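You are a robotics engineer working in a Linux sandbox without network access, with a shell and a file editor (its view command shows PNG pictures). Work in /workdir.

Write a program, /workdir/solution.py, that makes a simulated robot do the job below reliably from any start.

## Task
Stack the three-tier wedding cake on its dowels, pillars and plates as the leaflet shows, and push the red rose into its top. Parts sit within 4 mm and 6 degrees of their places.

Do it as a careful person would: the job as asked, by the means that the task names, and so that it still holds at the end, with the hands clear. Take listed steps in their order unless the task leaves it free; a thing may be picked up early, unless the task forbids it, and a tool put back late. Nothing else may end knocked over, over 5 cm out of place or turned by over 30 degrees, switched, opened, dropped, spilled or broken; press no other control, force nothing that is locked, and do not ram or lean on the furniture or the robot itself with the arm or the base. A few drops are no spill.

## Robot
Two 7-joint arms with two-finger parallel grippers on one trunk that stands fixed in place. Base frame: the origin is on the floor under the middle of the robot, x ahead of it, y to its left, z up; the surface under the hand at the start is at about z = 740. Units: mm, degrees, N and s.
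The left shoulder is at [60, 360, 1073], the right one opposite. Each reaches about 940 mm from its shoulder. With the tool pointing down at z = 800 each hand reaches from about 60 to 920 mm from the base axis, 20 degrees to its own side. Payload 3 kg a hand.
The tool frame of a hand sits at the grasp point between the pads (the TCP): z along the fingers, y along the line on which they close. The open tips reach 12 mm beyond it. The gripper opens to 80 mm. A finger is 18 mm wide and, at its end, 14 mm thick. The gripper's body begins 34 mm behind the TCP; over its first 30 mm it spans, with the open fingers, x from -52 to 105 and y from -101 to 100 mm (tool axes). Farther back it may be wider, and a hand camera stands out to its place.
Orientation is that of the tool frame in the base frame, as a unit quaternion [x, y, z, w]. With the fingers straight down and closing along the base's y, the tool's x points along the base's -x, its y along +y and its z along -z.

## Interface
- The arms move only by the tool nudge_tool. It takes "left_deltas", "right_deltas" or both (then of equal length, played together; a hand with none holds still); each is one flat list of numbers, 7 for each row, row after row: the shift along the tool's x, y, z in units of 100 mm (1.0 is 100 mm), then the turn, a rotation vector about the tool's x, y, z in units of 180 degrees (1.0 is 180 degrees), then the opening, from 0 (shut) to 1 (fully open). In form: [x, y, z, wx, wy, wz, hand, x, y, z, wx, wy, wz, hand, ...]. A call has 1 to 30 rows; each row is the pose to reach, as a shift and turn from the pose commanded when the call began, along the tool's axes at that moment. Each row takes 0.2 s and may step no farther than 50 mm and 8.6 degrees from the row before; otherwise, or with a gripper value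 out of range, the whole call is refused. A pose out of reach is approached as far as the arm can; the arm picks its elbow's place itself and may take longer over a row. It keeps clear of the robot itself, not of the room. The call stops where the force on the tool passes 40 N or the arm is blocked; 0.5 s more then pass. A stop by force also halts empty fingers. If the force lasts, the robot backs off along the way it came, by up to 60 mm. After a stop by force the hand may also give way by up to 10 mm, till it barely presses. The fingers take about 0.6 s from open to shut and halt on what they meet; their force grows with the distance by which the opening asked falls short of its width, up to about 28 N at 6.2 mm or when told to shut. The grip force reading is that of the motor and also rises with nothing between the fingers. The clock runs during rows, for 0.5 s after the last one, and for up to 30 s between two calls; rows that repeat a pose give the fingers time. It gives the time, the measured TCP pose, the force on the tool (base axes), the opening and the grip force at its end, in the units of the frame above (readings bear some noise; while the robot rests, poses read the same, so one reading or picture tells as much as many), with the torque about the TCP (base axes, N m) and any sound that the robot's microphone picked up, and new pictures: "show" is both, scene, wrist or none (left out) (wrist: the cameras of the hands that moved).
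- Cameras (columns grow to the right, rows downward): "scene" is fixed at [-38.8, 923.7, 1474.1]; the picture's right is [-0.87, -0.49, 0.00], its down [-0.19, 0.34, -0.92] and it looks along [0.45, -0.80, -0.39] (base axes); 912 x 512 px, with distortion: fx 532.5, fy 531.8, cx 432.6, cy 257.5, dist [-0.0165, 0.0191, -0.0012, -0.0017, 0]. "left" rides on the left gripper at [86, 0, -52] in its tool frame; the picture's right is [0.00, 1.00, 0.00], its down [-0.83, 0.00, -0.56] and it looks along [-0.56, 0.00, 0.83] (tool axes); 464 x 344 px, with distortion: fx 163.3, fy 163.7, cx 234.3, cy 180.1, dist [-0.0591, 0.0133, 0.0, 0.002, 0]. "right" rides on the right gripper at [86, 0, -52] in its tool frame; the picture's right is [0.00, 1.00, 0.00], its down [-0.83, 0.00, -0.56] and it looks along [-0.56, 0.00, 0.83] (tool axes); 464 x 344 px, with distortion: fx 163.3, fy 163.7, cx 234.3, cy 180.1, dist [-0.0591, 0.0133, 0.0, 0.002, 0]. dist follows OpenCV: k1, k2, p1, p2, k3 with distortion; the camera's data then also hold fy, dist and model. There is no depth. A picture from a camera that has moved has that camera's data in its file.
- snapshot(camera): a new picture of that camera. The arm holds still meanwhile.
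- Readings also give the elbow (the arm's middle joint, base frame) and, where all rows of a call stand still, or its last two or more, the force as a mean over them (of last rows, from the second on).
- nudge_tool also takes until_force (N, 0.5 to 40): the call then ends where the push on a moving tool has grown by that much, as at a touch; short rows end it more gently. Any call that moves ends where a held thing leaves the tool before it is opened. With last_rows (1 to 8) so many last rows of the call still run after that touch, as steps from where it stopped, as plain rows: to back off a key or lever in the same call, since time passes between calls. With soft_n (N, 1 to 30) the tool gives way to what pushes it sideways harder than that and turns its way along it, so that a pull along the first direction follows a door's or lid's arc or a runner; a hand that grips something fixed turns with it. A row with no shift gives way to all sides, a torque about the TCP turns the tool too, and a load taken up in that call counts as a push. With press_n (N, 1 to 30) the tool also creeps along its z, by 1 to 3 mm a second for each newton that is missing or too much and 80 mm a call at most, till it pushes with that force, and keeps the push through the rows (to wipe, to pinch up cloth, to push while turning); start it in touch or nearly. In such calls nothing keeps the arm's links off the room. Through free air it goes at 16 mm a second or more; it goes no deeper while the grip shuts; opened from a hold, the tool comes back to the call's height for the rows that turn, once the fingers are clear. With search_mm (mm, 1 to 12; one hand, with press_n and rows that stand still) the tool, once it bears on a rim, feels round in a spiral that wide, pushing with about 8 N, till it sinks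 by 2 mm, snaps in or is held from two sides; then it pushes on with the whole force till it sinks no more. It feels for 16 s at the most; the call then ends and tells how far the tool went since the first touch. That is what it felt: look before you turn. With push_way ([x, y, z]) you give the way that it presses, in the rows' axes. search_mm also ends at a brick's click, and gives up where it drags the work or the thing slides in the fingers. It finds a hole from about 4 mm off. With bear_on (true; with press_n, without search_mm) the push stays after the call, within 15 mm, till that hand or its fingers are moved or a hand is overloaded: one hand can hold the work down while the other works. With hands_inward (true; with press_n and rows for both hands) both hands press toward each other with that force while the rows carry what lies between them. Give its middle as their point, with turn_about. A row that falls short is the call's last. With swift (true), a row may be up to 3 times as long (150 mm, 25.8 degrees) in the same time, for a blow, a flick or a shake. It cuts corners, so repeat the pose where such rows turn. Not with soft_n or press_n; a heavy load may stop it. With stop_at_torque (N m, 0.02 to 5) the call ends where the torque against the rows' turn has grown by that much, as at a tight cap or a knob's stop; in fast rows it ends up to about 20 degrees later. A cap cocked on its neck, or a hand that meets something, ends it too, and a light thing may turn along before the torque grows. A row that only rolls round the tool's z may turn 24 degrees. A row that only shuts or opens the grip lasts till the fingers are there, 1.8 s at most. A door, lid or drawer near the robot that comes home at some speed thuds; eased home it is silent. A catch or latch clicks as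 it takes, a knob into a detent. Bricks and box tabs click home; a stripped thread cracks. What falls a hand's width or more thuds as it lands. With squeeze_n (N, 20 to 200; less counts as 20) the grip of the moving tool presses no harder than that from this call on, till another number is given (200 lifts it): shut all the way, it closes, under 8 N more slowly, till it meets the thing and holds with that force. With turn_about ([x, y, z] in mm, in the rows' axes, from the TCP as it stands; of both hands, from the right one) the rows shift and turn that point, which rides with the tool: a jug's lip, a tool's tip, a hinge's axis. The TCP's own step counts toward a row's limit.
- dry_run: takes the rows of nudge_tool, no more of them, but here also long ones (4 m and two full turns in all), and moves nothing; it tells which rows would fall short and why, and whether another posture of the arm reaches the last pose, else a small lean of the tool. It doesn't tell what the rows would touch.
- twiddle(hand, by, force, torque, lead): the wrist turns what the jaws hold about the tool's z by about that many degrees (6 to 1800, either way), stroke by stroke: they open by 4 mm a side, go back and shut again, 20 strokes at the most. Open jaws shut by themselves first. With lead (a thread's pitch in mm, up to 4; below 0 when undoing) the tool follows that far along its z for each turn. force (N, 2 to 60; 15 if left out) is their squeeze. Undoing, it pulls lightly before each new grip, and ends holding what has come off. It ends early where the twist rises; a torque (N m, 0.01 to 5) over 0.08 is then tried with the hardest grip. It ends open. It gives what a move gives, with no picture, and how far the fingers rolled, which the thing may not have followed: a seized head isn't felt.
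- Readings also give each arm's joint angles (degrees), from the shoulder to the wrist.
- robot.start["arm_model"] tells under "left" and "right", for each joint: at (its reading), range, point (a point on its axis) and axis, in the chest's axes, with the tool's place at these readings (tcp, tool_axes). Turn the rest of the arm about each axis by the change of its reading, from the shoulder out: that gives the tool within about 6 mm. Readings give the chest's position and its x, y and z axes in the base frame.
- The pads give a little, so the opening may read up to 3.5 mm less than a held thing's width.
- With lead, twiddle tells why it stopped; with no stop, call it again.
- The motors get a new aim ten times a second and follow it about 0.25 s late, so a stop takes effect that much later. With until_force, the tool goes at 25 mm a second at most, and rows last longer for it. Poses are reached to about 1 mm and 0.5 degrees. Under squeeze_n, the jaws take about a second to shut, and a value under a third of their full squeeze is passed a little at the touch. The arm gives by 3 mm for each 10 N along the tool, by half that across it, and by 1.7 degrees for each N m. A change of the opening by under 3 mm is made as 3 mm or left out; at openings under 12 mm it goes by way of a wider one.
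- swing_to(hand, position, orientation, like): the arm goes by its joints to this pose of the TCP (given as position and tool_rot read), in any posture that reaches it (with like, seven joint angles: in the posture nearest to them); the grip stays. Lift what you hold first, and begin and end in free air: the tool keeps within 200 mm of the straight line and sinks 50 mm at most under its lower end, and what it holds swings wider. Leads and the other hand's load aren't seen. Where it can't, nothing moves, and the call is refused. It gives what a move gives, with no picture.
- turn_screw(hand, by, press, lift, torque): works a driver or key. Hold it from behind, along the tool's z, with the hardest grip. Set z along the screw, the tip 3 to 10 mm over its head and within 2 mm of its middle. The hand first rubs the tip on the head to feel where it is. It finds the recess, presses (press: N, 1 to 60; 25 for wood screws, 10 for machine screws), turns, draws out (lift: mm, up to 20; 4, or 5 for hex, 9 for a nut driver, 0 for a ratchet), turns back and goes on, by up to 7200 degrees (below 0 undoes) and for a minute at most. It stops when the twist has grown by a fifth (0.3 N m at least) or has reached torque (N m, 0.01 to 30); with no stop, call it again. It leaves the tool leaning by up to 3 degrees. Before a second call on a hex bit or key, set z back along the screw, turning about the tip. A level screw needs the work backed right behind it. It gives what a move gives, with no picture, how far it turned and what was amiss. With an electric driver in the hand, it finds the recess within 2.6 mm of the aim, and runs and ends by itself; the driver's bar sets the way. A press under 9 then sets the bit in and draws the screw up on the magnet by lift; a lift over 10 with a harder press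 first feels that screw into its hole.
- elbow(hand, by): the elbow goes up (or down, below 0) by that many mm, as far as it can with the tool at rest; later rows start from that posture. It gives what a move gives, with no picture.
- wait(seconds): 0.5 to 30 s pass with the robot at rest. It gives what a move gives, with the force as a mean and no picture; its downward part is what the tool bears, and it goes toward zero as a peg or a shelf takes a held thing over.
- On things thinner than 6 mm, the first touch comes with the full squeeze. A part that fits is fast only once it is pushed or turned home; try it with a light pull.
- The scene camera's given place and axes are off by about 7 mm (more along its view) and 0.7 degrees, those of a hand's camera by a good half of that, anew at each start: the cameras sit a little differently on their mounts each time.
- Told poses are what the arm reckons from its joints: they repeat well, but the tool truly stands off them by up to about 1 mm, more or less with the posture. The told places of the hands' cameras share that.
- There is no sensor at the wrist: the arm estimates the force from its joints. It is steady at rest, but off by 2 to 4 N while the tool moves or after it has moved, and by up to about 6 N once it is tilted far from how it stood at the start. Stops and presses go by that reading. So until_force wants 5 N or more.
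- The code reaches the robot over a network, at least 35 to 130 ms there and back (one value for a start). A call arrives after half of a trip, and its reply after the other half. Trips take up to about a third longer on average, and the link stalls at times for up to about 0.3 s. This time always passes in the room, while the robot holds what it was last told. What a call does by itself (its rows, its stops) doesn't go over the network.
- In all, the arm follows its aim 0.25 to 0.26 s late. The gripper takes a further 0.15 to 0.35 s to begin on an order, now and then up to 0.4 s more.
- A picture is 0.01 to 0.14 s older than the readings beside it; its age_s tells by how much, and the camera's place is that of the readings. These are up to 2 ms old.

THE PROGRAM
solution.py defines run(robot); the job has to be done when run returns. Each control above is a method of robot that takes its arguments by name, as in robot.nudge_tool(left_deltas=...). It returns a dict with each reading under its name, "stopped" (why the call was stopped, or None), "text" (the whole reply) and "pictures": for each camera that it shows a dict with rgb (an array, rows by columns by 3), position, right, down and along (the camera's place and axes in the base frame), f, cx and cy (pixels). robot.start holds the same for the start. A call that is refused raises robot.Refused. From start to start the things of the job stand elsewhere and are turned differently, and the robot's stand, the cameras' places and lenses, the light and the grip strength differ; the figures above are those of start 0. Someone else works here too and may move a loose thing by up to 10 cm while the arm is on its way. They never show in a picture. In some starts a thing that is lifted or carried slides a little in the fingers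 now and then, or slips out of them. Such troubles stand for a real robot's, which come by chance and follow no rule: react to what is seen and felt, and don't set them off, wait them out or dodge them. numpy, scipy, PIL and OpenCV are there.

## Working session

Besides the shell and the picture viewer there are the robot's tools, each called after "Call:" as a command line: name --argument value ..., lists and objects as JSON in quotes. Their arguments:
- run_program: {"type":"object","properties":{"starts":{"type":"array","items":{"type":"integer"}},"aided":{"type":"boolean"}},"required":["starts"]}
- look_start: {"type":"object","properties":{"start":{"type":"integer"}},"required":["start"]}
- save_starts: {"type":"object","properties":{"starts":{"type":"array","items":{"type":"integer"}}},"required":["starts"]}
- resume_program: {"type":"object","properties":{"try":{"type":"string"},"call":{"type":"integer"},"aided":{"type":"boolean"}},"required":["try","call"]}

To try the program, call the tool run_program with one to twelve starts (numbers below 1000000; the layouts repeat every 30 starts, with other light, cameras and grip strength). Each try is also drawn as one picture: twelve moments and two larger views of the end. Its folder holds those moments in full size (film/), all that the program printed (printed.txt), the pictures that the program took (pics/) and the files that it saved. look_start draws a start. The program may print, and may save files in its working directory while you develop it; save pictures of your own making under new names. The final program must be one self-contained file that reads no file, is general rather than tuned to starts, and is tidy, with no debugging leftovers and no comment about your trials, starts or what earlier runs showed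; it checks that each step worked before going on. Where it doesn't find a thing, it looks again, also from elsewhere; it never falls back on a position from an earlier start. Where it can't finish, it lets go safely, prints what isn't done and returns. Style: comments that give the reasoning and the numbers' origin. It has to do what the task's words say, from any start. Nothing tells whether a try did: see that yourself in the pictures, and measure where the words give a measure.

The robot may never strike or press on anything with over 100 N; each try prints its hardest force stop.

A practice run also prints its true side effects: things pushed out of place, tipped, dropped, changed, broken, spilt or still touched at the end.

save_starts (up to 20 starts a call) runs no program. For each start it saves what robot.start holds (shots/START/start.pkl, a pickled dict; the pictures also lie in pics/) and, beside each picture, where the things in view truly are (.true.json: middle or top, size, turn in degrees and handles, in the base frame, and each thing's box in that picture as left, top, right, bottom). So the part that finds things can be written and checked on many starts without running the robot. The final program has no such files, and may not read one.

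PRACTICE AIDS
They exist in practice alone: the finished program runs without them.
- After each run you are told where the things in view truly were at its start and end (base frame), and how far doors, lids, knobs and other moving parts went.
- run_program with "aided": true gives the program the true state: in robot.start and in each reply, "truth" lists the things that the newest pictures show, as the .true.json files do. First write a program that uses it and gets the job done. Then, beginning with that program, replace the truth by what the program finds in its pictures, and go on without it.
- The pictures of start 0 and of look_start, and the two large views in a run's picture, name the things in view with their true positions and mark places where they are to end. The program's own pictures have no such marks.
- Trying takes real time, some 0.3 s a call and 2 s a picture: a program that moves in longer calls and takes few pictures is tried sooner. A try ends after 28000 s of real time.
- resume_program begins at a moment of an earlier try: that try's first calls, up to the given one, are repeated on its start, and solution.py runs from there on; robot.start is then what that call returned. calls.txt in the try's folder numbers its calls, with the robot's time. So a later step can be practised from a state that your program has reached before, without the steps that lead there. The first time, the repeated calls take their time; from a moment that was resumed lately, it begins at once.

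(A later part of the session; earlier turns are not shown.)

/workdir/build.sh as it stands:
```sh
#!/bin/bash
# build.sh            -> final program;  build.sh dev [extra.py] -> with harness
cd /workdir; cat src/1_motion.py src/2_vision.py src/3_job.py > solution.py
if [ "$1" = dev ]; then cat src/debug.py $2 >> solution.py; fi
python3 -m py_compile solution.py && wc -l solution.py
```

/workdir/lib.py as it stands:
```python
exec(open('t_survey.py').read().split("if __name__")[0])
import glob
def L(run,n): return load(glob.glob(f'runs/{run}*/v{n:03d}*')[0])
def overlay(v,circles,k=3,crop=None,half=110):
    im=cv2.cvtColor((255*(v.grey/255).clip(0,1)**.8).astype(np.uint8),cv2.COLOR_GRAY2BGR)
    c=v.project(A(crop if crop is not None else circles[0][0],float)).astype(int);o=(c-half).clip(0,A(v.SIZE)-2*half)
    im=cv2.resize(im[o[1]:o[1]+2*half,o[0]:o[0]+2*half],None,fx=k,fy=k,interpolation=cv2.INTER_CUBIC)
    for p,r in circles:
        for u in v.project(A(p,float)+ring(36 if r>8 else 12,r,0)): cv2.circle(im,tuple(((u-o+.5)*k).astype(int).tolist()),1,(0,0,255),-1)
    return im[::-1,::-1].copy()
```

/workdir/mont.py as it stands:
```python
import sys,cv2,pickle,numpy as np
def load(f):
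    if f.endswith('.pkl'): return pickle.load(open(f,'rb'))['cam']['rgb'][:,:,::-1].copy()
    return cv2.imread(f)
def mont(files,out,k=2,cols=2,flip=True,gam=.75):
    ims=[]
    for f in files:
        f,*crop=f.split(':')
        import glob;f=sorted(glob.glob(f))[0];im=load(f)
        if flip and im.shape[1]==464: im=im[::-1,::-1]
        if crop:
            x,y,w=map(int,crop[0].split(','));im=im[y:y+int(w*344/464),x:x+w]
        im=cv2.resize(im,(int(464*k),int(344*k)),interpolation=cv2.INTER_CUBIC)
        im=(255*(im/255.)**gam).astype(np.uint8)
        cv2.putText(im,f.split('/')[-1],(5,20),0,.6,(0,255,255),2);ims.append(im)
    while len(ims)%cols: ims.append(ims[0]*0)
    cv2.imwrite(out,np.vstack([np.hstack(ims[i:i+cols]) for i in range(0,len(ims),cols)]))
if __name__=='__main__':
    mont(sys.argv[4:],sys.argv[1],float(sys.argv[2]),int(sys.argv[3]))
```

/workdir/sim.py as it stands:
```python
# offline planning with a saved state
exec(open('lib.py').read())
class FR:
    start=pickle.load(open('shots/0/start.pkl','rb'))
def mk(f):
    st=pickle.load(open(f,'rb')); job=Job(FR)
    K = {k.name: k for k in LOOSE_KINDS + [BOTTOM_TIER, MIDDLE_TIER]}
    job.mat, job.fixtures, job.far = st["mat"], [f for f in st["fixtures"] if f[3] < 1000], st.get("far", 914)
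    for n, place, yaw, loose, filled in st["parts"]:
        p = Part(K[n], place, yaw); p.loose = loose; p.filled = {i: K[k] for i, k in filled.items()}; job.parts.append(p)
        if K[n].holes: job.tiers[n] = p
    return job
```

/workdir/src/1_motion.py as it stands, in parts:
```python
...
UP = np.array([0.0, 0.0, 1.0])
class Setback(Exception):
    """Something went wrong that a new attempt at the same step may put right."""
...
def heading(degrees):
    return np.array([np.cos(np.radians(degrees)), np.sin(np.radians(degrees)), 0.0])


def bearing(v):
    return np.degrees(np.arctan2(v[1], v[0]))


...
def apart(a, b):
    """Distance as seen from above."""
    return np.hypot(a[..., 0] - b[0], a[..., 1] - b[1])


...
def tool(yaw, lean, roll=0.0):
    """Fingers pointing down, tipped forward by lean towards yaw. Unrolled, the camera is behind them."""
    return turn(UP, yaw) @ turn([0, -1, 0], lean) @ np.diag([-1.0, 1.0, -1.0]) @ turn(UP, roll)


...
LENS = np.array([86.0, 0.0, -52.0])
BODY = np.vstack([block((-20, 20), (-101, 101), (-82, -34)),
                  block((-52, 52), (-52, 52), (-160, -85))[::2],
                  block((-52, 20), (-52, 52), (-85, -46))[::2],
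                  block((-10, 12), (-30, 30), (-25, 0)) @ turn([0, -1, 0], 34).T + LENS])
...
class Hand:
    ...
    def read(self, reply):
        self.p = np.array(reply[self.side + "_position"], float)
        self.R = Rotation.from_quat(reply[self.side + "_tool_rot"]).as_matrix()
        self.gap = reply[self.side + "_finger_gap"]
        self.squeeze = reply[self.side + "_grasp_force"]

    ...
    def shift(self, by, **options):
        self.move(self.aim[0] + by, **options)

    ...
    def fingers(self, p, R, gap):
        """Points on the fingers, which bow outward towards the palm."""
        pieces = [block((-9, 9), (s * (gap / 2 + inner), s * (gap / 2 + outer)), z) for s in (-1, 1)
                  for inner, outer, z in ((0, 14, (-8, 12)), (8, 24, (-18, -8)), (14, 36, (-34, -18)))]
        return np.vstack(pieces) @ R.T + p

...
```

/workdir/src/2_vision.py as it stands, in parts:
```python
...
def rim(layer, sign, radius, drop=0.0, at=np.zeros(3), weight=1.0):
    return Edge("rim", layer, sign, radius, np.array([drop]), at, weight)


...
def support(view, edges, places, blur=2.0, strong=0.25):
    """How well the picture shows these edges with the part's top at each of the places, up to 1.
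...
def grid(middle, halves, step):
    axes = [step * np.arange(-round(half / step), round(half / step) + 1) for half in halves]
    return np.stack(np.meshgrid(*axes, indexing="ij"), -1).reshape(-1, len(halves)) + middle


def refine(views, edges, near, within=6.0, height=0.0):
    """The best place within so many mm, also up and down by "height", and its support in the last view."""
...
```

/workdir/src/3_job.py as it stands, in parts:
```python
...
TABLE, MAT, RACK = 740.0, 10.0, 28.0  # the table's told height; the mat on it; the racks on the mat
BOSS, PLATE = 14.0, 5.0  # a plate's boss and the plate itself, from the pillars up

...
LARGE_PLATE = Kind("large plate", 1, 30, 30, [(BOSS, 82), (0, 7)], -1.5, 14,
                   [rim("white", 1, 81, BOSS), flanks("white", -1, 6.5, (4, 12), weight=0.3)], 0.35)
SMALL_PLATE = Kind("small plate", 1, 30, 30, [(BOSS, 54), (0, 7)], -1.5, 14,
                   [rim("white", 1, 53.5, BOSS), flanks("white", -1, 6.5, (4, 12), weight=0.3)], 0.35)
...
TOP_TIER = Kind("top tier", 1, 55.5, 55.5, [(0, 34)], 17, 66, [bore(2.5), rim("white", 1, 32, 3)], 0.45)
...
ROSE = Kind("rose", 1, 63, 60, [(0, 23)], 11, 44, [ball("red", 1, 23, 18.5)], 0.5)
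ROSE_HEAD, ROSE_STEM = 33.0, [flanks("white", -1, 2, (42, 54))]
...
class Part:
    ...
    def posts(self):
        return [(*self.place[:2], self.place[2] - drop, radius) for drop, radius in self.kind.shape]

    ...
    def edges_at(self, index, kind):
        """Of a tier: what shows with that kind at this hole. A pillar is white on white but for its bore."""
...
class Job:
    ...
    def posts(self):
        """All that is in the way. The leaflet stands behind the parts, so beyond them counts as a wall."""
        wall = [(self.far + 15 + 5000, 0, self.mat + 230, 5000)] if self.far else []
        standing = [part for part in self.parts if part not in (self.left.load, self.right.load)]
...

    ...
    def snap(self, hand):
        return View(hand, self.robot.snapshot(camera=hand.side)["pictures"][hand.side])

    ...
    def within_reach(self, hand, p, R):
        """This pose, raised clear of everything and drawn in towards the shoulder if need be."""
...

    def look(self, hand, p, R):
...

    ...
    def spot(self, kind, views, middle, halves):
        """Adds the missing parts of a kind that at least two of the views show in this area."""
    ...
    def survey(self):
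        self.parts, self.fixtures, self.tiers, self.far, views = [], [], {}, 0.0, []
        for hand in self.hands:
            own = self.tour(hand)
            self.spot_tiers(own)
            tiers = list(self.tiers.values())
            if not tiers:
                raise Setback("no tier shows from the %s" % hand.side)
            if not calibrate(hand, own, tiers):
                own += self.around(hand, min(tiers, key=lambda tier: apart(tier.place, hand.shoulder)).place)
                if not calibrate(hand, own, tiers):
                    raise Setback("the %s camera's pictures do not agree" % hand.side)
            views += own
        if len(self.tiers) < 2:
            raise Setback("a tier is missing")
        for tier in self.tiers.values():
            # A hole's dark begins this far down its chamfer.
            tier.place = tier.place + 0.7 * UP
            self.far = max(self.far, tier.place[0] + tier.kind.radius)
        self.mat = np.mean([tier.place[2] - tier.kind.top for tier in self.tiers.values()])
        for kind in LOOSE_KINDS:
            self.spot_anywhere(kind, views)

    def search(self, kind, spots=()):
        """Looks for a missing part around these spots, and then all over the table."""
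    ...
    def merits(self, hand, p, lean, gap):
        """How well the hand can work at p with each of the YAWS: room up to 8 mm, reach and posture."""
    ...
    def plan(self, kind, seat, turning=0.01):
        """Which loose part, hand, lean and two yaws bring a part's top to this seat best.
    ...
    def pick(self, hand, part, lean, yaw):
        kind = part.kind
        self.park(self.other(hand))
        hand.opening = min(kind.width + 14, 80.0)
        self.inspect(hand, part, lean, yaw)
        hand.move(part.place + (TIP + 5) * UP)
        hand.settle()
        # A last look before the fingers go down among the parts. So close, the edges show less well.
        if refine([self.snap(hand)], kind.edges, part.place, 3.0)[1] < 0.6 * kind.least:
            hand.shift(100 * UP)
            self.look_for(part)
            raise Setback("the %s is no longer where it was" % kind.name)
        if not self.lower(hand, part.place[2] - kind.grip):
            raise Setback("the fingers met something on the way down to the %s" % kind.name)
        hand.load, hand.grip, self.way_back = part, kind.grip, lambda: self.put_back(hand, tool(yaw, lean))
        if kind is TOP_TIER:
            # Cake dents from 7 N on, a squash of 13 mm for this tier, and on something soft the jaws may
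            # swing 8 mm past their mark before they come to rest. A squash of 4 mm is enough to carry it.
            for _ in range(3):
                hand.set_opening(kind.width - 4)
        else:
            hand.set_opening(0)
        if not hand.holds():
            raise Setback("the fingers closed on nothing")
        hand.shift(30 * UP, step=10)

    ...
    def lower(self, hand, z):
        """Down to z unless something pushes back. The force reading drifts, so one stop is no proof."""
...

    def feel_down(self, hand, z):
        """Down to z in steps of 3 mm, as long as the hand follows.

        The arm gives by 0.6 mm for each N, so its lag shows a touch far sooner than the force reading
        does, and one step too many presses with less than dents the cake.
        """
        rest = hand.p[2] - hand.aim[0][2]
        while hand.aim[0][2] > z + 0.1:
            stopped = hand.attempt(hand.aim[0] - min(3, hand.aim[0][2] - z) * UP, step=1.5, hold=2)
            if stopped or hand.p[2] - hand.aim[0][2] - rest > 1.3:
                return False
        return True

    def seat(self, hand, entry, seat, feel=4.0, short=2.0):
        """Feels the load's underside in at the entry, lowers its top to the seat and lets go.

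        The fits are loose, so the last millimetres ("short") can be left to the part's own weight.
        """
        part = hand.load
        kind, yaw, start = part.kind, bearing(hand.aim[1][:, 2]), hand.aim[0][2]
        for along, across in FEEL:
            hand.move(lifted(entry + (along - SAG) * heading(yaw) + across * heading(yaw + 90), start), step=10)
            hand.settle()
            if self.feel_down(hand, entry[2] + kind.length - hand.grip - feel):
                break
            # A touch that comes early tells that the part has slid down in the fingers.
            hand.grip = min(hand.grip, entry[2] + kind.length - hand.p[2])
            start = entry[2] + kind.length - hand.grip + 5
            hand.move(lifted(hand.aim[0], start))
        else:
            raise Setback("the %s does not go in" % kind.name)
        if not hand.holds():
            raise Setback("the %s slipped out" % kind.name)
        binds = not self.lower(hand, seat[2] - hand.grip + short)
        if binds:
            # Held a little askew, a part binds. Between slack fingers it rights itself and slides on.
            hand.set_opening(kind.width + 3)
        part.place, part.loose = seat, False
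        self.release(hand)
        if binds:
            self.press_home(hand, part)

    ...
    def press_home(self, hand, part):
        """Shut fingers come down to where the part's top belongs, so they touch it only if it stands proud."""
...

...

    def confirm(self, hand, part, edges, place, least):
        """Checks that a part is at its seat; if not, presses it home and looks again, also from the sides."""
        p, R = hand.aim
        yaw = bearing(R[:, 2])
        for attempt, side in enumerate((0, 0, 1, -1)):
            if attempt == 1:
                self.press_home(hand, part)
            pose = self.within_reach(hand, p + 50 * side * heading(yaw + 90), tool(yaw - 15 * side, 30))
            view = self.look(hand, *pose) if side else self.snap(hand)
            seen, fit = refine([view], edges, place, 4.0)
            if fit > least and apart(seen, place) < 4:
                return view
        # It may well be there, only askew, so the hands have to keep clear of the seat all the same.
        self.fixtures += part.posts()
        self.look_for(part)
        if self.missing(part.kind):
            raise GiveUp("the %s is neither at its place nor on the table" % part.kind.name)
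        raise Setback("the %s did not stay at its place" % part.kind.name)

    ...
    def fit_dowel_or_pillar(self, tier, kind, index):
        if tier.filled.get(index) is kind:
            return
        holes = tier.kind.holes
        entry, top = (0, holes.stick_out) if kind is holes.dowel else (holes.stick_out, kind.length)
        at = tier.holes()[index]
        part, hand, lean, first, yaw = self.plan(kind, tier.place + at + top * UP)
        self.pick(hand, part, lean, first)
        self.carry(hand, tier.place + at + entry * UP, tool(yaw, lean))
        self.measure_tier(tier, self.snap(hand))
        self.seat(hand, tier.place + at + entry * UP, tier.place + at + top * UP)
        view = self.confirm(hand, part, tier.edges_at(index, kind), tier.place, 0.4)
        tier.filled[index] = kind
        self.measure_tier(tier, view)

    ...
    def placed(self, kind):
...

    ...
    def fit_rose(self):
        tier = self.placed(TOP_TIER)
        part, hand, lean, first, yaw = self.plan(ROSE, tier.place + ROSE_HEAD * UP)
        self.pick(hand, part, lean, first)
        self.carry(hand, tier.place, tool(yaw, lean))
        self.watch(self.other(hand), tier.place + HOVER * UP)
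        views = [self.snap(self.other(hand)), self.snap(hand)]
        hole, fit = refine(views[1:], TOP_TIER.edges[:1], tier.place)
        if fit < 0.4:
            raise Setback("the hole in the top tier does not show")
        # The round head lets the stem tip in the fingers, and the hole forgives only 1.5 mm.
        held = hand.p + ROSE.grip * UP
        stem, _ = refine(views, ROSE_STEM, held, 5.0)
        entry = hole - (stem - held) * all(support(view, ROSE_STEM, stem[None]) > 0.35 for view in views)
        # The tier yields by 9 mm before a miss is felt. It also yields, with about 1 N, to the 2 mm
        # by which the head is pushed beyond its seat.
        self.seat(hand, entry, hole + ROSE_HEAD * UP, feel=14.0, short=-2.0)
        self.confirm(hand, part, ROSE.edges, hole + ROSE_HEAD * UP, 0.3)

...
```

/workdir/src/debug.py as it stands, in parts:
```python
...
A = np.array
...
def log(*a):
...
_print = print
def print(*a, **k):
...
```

```bash
cd /workdir; grep -n -B8 -A8 "held thing left" runs/042_start27/log.txt | head -40 | cut -c1-210; cat > t8.py <<'E'
exec(open('sim.py').read())
job=mk('runs/042_start27/state_short_pillars.pkl')
pl=job.placed(SMALL_PLATE); pl.place=A([791.5,358,779.8])
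for p in job.parts: print(p.kind.name,p.place,p.loose)
print(job.fixtures)
h=job.left
print(job.merits(h,pl.place+1.5*UP,35,28))
E
python3 t8.py; python3 mont.py v/a.png 1.3 2 "runs/042_start27/v094*" "runs/042_start27/v095*" "runs/042_start27/v096*" "runs/042_start27/v097*"
```

```text
7-28 spot large plate missing 0 [[828.0, -255.0]]
8-28 spot small plate missing 0 [[858.0, 372.0]]
9-28 spot top tier missing 0 [[864.0, 240.0]]
10-28 spot rose missing 0 [[630.0, -315.0]]
11-28 PRINT Done: survey of the table call 18
12-28 plan long dowel [ 630.  -117.   873.8] left lean 30 yaws -38 -22 call 18
13-43   v9 inspect [ 629.6 -115.2  873.8] d [-0.4  1.8  0. ] fit 0.98 T[long cake dowel [ 630. -115.] y-90 t0 z[754. 874.]]
14-45   v10 pick [ 629.  -114.7  873.8] d [-0.6  0.5  0. ] fit 0.99 T[long cake dowel [ 630. -115.] y-90 t0 z[754. 874.]]
15:50   stop ['play', 'go', 'move'] stopped in row 4 (left hand): the held thing left the tool; the commanded pose is now the  [-1.2, 0.5, -1.7] [-0.6, 0.4, 1.6]
16:50 PRINT Setback: stopped in row 4 (left hand): the held thing left the tool; the commanded pose is now the measured one call 27
17-53   grip was 10.0
18-64 spot long dowel missing 0 [[630.0, -213.0], [630.0, -261.0], [630.0, -165.0], [630.0, -115.0]]
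19-64 plan long dowel [ 629.6 -115.2  873.8] left lean 30 yaws -38 -22 call 36
20-71   v14 inspect [ 630.1 -114.7  873.8] d [0.5 0.5 0. ] fit 0.98 T[long cake dowel [ 630. -115.] y-80 t0 z[754. 874.]]
21-73   v15 pick [ 629.1 -114.3  873.8] d [-1.   0.3  0. ] fit 0.99 T[long cake dowel [ 630. -115.] y-80 t0 z[754. 874.]]
22-78   picked gap 11.1 F 27.9 q [ 33  37   6 103 -19  10  17]
23-82   carried [831.4  84.6 969.5] gap 11.1 F 28.3 q [13 43  8 81 -8 27  1]
24-82     held long cake dowel off [-0.4  0.4  0.5] tilt 0
bottom tier [795.34  48.17 841.7 ] True
middle tier [795.67  51.1  978.7 ] False
long dowel [758.49  86.41 886.7 ] False
long dowel [758.75  12.23 886.7 ] False
long dowel [831.78  12.78 886.7 ] False
short dowel [ 829.81   51.52 1008.7 ] False
short dowel [ 779.13   79.96 1008.7 ] False
short dowel [ 779.91   21.53 1008.7 ] False
long pillar [832.38  12.33 901.7 ] False
long pillar [758.79  85.66 901.7 ] False
long pillar [832.18  86.02 901.7 ] False
long pillar [758.75  12.48 901.7 ] False
short pillar [ 829.86   52.12 1023.7 ] False
short pillar [ 778.23   80.41 1023.7 ] False
short pillar [ 779.31   21.68 1023.7 ] False
large plate [794.34  49.02 920.7 ] False
small plate [791.5 358.  779.8] True
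top tier [864.   240.   805.28] True
rose [ 630.   -315.    812.78] True
long dowel [831.88  86.12 886.7 ] False
[(np.float64(630.0), np.float64(-213.0), np.float64(777.7753816408256), 28), (np.float64(630.0), np.float64(-117.0), np.float64(777.7753816408256), 28), (np.float64(630.0), np.float64(-261.0), np.float64(777.7753816408256), 28), (np.float64(630.0), np.float64(-165.0), np.float64(777.7753816408256), 28), (np.float64(780.0), np.float64(-117.0), np.float64(777.7753816408256), 28), (np.float64(831.0), np.float64(-117.0), np.float64(777.7753816408256), 28), (np.float64(879.0), np.float64(-117.0), np.float64(777.7753816408256), 28), (np.float64(630.0), np.float64(-315.0), np.float64(777.7753816408256), 28), (np.float64(629.65), np.float64(-115.15), np.float64(777.7753816408256), 28)]
[-100.   -100.   -100.   -100.      3.71    4.31    4.9     5.46    6.      6.51    7.      7.47    7.91    7.45    6.98    6.49    5.97    2.41   -3.22   -6.27   -4.05 -100.   -100.   -100.
 -100.  ]
```

View /workdir/v/a.png

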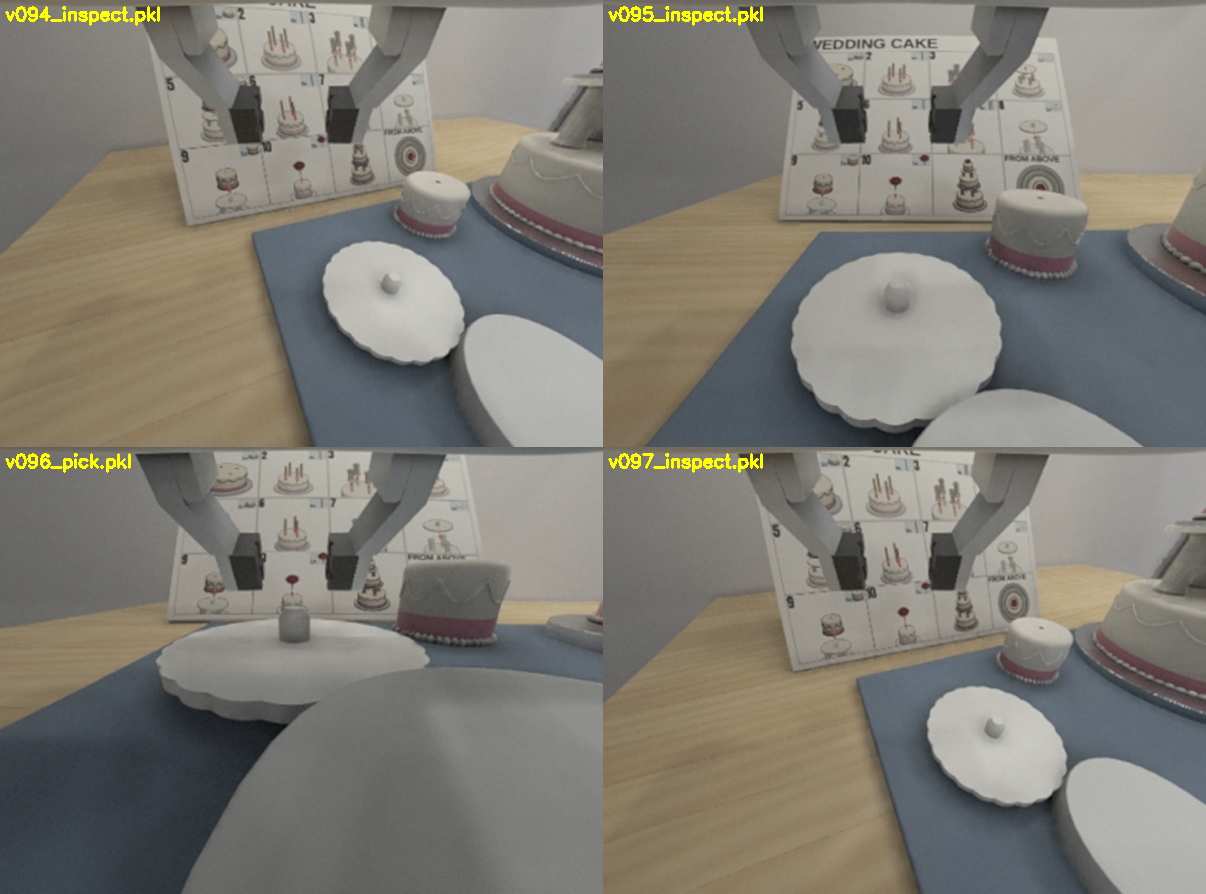

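```bash
cd /workdir; cat > t8.py <<'E'
exec(open('sim.py').read())
vs=[L('042_start27',n) for n in (91,92,93,94,95)]
for r in (50,52,54,55,56,57,58,60,62):
    print(r,[ '%.2f'%x for x in np.mean([support(v,[rim('white',1,r)],A([[700,320,z] for z in (770,772,774)],float),1.0) for v in vs],0)])
E
python3 t8.py; grep -h -A1 "Setback: the .* no longer" runs/0[34]*/log.txt | grep plan | cut -c1-90; cat > t9.py <<'E'
import re,glob,numpy as np,collections
S=collections.defaultdict(list)
for f in glob.glob('runs/036_*/log.txt')+glob.glob('runs/04[12]_*/log.txt'):
    for l in open(f):
        m=re.search(r'plan (.*?) \[',l)
        if m: kind=m[1]
        m=re.search(r'(confirm|pick|inspect) \[.*?\] d \[(.*?)\] fit (\S+)',l)
        if m and 'start33' not in f: S[kind,m[1]].append((float(m[3]),np.hypot(*[float(x) for x in m[2].split()[:2]])))
for k in sorted(S):
    a=np.array(S[k]);print(k,len(a),'fit',np.sort(a[:,0])[:6],'d',np.sort(a[:,1])[-4:].round(1))
E
python3 t9.py
```

```text
50 ['-0.09', '-0.08', '-0.04']
52 ['-0.09', '-0.08', '-0.07']
54 ['-0.07', '-0.07', '-0.07']
55 ['-0.06', '-0.06', '-0.05']
56 ['-0.04', '-0.05', '-0.06']
57 ['-0.04', '-0.05', '-0.05']
58 ['-0.05', '-0.05', '-0.05']
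60 ['-0.05', '-0.04', '-0.05']
62 ['-0.05', '-0.06', '-0.04']
718 plan top tier [ 804.  -132.   805.2] right lean 35 yaws 22 22 call 499
664 plan small plate [776.  395.2 779.7] left lean 35 yaws 0 0 call 470
704 plan small plate [793.3 357.  779.8] left lean 35 yaws 0 0 call 488
('large plate', 'confirm') 23 fit [0.35 0.37 0.39 0.39 0.39 0.39] d [1.5 1.7 1.8 1.8]
('large plate', 'inspect') 25 fit [0.4  0.42 0.45 0.48 0.48 0.48] d [2.8 2.9 3.8 3.8]
('large plate', 'pick') 25 fit [-0.03 -0.02  0.33  0.52  0.54  0.55] d [1.4 1.5 3.7 5.2]
('long dowel', 'confirm') 92 fit [0.95 0.96 0.96 0.97 0.97 0.97] d [1.1 1.2 1.4 1.4]
('long dowel', 'inspect') 93 fit [0.97 0.97 0.97 0.97 0.97 0.97] d [2.3 3.  3.2 3.5]
('long dowel', 'pick') 93 fit [0.96 0.97 0.97 0.97 0.97 0.97] d [0.9 0.9 1.  1. ]
('long pillar', 'confirm') 92 fit [0.98 0.98 0.99 0.99 0.99 0.99] d [2.2 2.2 2.3 2.6]
('long pillar', 'inspect') 92 fit [0.47 0.47 0.47 0.49 0.49 0.5 ] d [3.  3.2 3.8 4.5]
('long pillar', 'pick') 92 fit [0.35 0.36 0.36 0.37 0.38 0.38] d [3.3 3.6 3.9 4.3]
('rose', 'confirm') 19 fit [0.9  0.95 0.95 0.95 0.96 0.96] d [2.  2.  2.1 2.2]
('rose', 'inspect') 19 fit [0.96 0.96 0.97 0.97 0.97 0.98] d [2.5 2.5 2.8 2.9]
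('rose', 'pick') 19 fit [0.66 0.69 0.7  0.71 0.71 0.74] d [2.2 2.2 2.9 3.1]
('short dowel', 'confirm') 63 fit [0.89 0.91 0.91 0.91 0.93 0.94] d [1.3 1.4 1.4 2.1]
('short dowel', 'inspect') 63 fit [0.92 0.93 0.94 0.94 0.94 0.94] d [2.5 2.5 2.7 5.1]
('short dowel', 'pick') 63 fit [0.9  0.9  0.9  0.91 0.91 0.92] d [2.1 2.5 2.6 2.6]
('short pillar', 'confirm') 63 fit [0.99 0.99 0.99 0.99 0.99 0.99] d [2.2 2.3 2.5 2.7]
('short pillar', 'inspect') 63 fit [0.81 0.82 0.82 0.83 0.83 0.84] d [2.7 3.1 3.3 4. ]
('short pillar', 'pick') 63 fit [0.61 0.63 0.63 0.65 0.66 0.66] d [3.5 3.7 4.  4.2]
('small plate', 'confirm') 20 fit [0.65 0.67 0.69 0.7  0.7  0.72] d [1.5 1.5 1.7 1.8]
('small plate', 'inspect') 26 fit [0.7  0.71 0.71 0.72 0.72 0.75] d [3.3 3.5 3.8 3.8]
('small plate', 'pick') 26 fit [-0.04 -0.03  0.36  0.46  0.5   0.55] d [1.4 1.8 4.9 5.6]
('top tier', 'confirm') 22 fit [-0.07  0.06  0.08  1.    1.    1.  ] d [1.6 2.2 5.4 5.7]
('top tier', 'inspect') 22 fit [-0.01  0.47  0.79  0.8   0.81  0.82] d [1.8 1.9 4.1 7.2]
('top tier', 'pick') 20 fit [0.49 0.49 0.51 0.52 0.52 0.53] d [2.6 2.6 3.  3.6]
```

```bash
cd /workdir; cat > t8.py <<'E'
exec(open('sim.py').read())
vs=[L('042_start27',n) for n in (91,92,93)]
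best=[]
for r in np.arange(56,72,1.):
    P=grid(A([700,320,772.]),(8,8,4),2)
    f=np.mean([support(v,[rim('white',1,r)],P,1.0) for v in vs],0); print(r,P[f.argmax()],'%.2f'%f.max())
E
python3 t8.py
```

```text
56.0 [692. 312. 770.] 0.06
57.0 [692. 312. 772.] 0.04
58.0 [692. 312. 772.] -0.00
59.0 [704. 322. 776.] -0.01
60.0 [704. 322. 776.] -0.01
61.0 [708. 318. 776.] -0.01
62.0 [706. 314. 772.] -0.01
63.0 [708. 316. 776.] -0.01
64.0 [702. 320. 776.] -0.01
65.0 [700. 314. 772.] -0.01
66.0 [698. 314. 770.] -0.01
67.0 [708. 312. 774.] -0.01
68.0 [700. 326. 772.] -0.01
69.0 [700. 326. 774.] -0.01
70.0 [706. 322. 772.] -0.01
71.0 [706. 322. 772.] -0.01
```

```bash
cd /workdir; cat > t8.py <<'E'
exec(open('sim.py').read())
vs=[L('042_start27',n) for n in (91,92,93)]
best=[]
for r in np.arange(40,60,2.):
    P=grid(A([700,320,772.]),(8,8,4),2)
    f=np.mean([support(v,[rim('white',1,r)],P,1.0) for v in vs],0); print(r,P[f.argmax()],'%.2f'%f.max())
cv2.imwrite('v/a.png',np.hstack([overlay(v,[((700,320,772),45)],k=1,half=220) for v in vs]))
E
python3 t8.py
```

```text
40.0 [706. 320. 770.] 0.10
42.0 [704. 320. 770.] 0.11
44.0 [702. 318. 768.] 0.10
46.0 [698. 320. 770.] 0.10
48.0 [696. 318. 768.] 0.10
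50.0 [694. 318. 770.] 0.09
52.0 [692. 318. 768.] 0.08
54.0 [692. 316. 770.] 0.07
56.0 [692. 312. 770.] 0.06
58.0 [692. 312. 772.] -0.00
```

View /workdir/v/a.png

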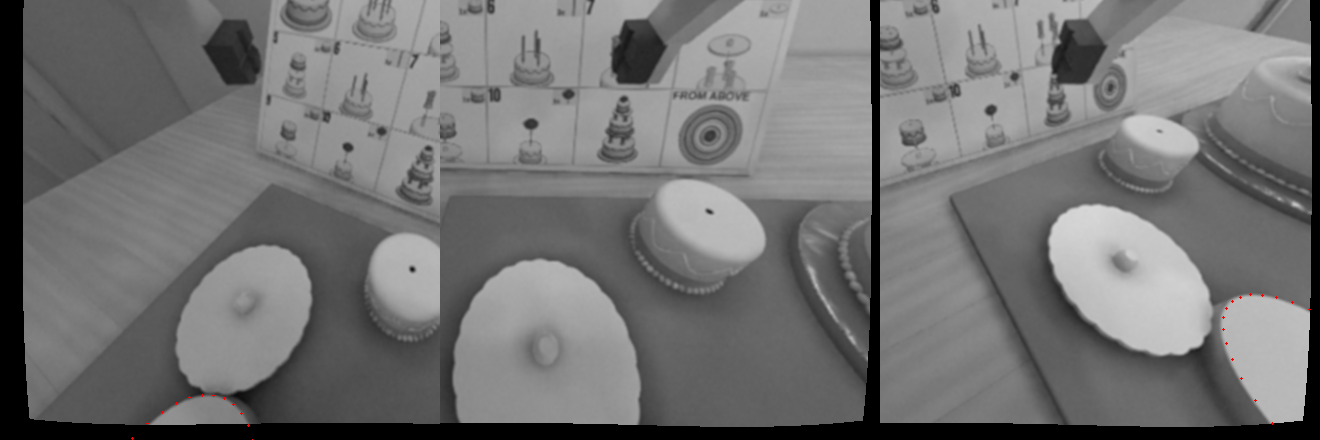

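```bash
cd /workdir; python3 - <<'E'
s=open('src/3_job.py').read()
def rep(a,b):
    global s
    assert s.count(a)==1,(s.count(a),a)
    s=s.replace(a,b)
rep('''            self.far = max(self.far, tier.place[0] + tier.kind.radius)
''','''            self.far = max(self.far, tier.place[0] + tier.kind.radius)
            if tier.kind.top > tier.kind.length:
                self.fixtures.append((*tier.place - tier.kind.length * UP, STAND))
''')
rep('''BOSS, PLATE = 14.0, 5.0''','''STAND = 46.0  # the radius of the stand on which the middle tier waits
BOSS, PLATE = 14.0, 5.0''')
rep('''        if not self.lower(hand, part.place[2] - kind.grip):
            raise Setback("the fingers met something on the way down to the %s" % kind.name)
''','''        if not self.lower(hand, part.place[2] - kind.grip):
            # The camera hangs lowest and cannot see under itself; the next attempt avoids that spot.
            lowest = min(BODY @ hand.R.T + hand.p, key=lambda point: point[2])
            self.fixtures.append((*(hand.p + hand.R @ LENS)[:2], lowest[2], 30))
            hand.shift(60 * UP)
            raise Setback("the hand met something on the way down to the %s" % kind.name)
''')
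rep('''        The arm gives by 0.6 mm for each N, so its lag shows a touch far sooner than the force reading
        does, and one step too many presses with less than dents the cake.
''','''        The arm gives by 0.6 mm for each N, so its lag shows a touch far sooner than the force reading
        does, and one step too many presses with less than dents the cake. The cake gives by 1.8 mm for
        each N, though, so a part that misses its hole goes down by 6 to 9 mm before the lag shows.
''')
rep('''    def seat(self, hand, entry, seat, feel=4.0, short=2.0):''','''    def seat(self, hand, entry, seat, short=2.0):''')
rep('''        kind, yaw, start = part.kind, bearing(hand.aim[1][:, 2]), hand.aim[0][2]
''','''        kind, yaw, start = part.kind, bearing(hand.aim[1][:, 2]), hand.aim[0][2]
        depth = min(14.0, entry[2] + kind.length - seat[2] - short)
''')
rep("entry[2] + kind.length - hand.grip - feel)","entry[2] + kind.length - hand.grip - depth)")
rep('''        # The tier yields by 9 mm before a miss is felt. It also yields, with about 1 N, to the 2 mm
        # by which the head is pushed beyond its seat.
        self.seat(hand, entry, hole + ROSE_HEAD * UP, feel=14.0, short=-2.0)''','''        # The head is pushed 2 mm beyond its seat, to which the tier yields with about 1 N.
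        self.seat(hand, entry, hole + ROSE_HEAD * UP, short=-2.0)''')
a=s.index('    def confirm(');b=s.index('        # It may well be there, only askew')
s=s[:a]+'''    def confirm(self, hand, part, edges, place, least):
        """Checks that a part is at its seat; if not, presses it home and looks again, also from the sides."""
        def shows(view):
            seen, fit = refine([view], edges, place, 4.0)
            return fit > least and apart(seen, place) < 4

        view, (p, R) = self.snap(hand), hand.aim
        if shows(view):
            return view
        self.press_home(hand, part)
        yaw = bearing(R[:, 2])
        sides = [self.within_reach(hand, p + 50 * side * heading(yaw + 90), tool(yaw - 15 * side, 30)) for side in (1, -1)]
        views = list(filter(shows, [self.snap(hand)] + [self.look(hand, *pose) for pose in sides]))
        # A part that has toppled along the line of sight still looks upright from that one side.
        if len(views) >= 2:
            return views[0]
'''+s[b:]
rep("tier.edges_at(index, kind), tier.place, 0.4)","tier.edges_at(index, kind), tier.place, 0.65)")
open('src/3_job.py','w').write(s)
E
cat > t8.py <<'E'
exec(open('sim.py').read())
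def fmap(state,kind,seat,turning,halves=100):
    job=mk(state); job.fixtures.append((700,320,772,46))
    parts=[p for p in job.parts if p.kind is kind and p.loose]; pl=parts[0]; p0=pl.place.copy()
    for q in parts[1:]: q.loose=False
    print(kind.name,p0)
    for dx in range(100,-101,-25):
        row=''
        for dy in range(100,-101,-25):
            if np.hypot(dx,dy)>101: row+='       ';continue
            pl.place=p0+[dx,dy,0]
            others=[po for q in job.parts if q is not pl for po in q.posts()]+job.fixtures
            if min(apart(A(o),pl.place)-o[3] for o in others)<kind.radius: row+='   -   ';continue
            try: _,h,lean,y0,y1=job.plan(kind,seat,turning); row+='%s%d%+4d'%(h.side[0],lean,y0)
            except GiveUp: row+='  XXX  '
        print(row)
R='runs/042_start28/state_%s.pkl'
fmap(R%'short_pillars',SMALL_PLATE,A([795,50,1043.]),0.2)
fmap(R%'small_plate',TOP_TIER,A([795,50,1084.]),0.2)
fmap(R%'long_pillars',LARGE_PLATE,A([795,50,921.]),0.2)
fmap(R%'top_tier',ROSE,A([795,50,1117.]),0.01)
E
time python3 t8.py
```

```text
small plate [858.   375.   781.68]
                              XXX                              
                XXX    XXX    XXX    XXX    XXX                
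       l35  +0l35  +0l35  +0l35 -15l35 -22l25  +0   -          
       l35  +0l35  +0l35  +0l35  -7l30 -22   -      -          
l35  +0l35  +0l35  +0l35  +0l30  +0l30 -22   -      -      -   
       l35  +0l35  +0l30  +0l30 -22l25  +0l25  +0   -          
       l35  +0l35  +0l35  -7l30 -22l25  +0l25  +0   -          
              l35  +0l35  +0   -      -      -                 
                               -                               
top tier [864.   240.   807.18]
                              XXX                              
                XXX    XXX    XXX    XXX    XXX                
       l35  -7l35  -7l35  +0l35  +0l35  +0  XXX    XXX         
       l25  -7l25  -7l25  -7l25  -7l30 +15  XXX     -          
l25  +0l25  -7l25  -7l25  -7l25 -15l35 -45  XXX     -      -   
       l25  -7l25  -7l25  -7l25 -30l25 -52   -      -          
       l25  -7l25  -7l25  -7l25 -22l25 -45   -      -          
              l25  -7l25  -7l25 -22l25 -37   -                 
                            l25  -7                            
large plate [ 828.   -252.    781.68]
                              XXX                              
                 -   r35  +7r35  +7r35  +7r30  +7              
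          -      -   r30 +22r30 +22r30 +15r30 +15r30 +15       
          -      -   r30 +22r30 +22r30 +22r30 +22r30 +22       
   -      -      -   r30 +22r30 +22r30 +22r30 +22r30 +22r30 +22
          -      -   r30 +30r30 +30r30 +30r30 +22r30 +22       
          -      -   r30 +37r25 +30r30 +37r30 +30r30 +30       
                 -   r30 +60r30 +60r30 +52r30 +37              
                               -                               
rose [ 630.   -312.    814.68]
                            r35 +37                            
              r35  +7r35  +7r35 +22r35  +7r35  +0              
       l30 -45   -   r35  +7   -   r35  +7r35  +0r35  +0       
          -      -      -      -      -   r35  +0r35  +0       
   -      -      -      -      -      -      -   r35  +0r35  +0
          -      -      -      -      -   r35  +0r35  +0       
       l30 -45   -   l30 -52   -   l35 -52r35  +0r35  +0       
              l30 -52l30 -52l30 -52l30 -52r35  +0              
                            l30 -52                            
real	0m22.754s
user	0m22.819s
sys	0m0.080s
```

```bash
cd /workdir; python3 - <<'E'
s=open('src/3_job.py').read()
def rep(a,b):
    global s
    assert s.count(a)==1,(s.count(a),a)
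    s=s.replace(a,b)
rep('''            # A touch that comes early tells that the part has slid down in the fingers.
            hand.grip = min(hand.grip, entry[2] + kind.length - hand.p[2])
''','''            # If the cake has not given by 4 mm at least, the part has slid down in the fingers.
            hand.grip = min(hand.grip, entry[2] + kind.length - hand.p[2] - 4)
''')
open('src/3_job.py','w').write(s)
E
cat > x7.py <<'E'
_i2 = Job.__init__
def _init2(self, robot):
    global FEEL
    _i2(self, robot)
    if int(robot.start["left_position"][0] * 10) % 2 == 0:
        FEEL = [(5, 0), (0, -4)] + FEEL; _print("INJECT misses")
Job.__init__ = _init2
E
./build.sh dev x7.py; python3 - <<'E'
import pickle,glob
for f in sorted(glob.glob('/workdir/shots/*/start.pkl')): print(f.split('/')[-2], int(pickle.load(open(f,'rb'))['left_position'][0]*10)%2, end='; ')
E
```

```text
1324 solution.py
0 0; 1 0; 10 0; 11 1; 12 0; 13 0; 14 1; 15 0; 16 0; 17 0; 18 1; 19 1; 2 1; 20 1; 21 0; 22 1; 23 0; 24 1; 25 0; 26 0; 27 0; 28 1; 29 0; 3 1; 4 0; 5 1; 6 0; 7 0; 8 0; 9 0; 
```

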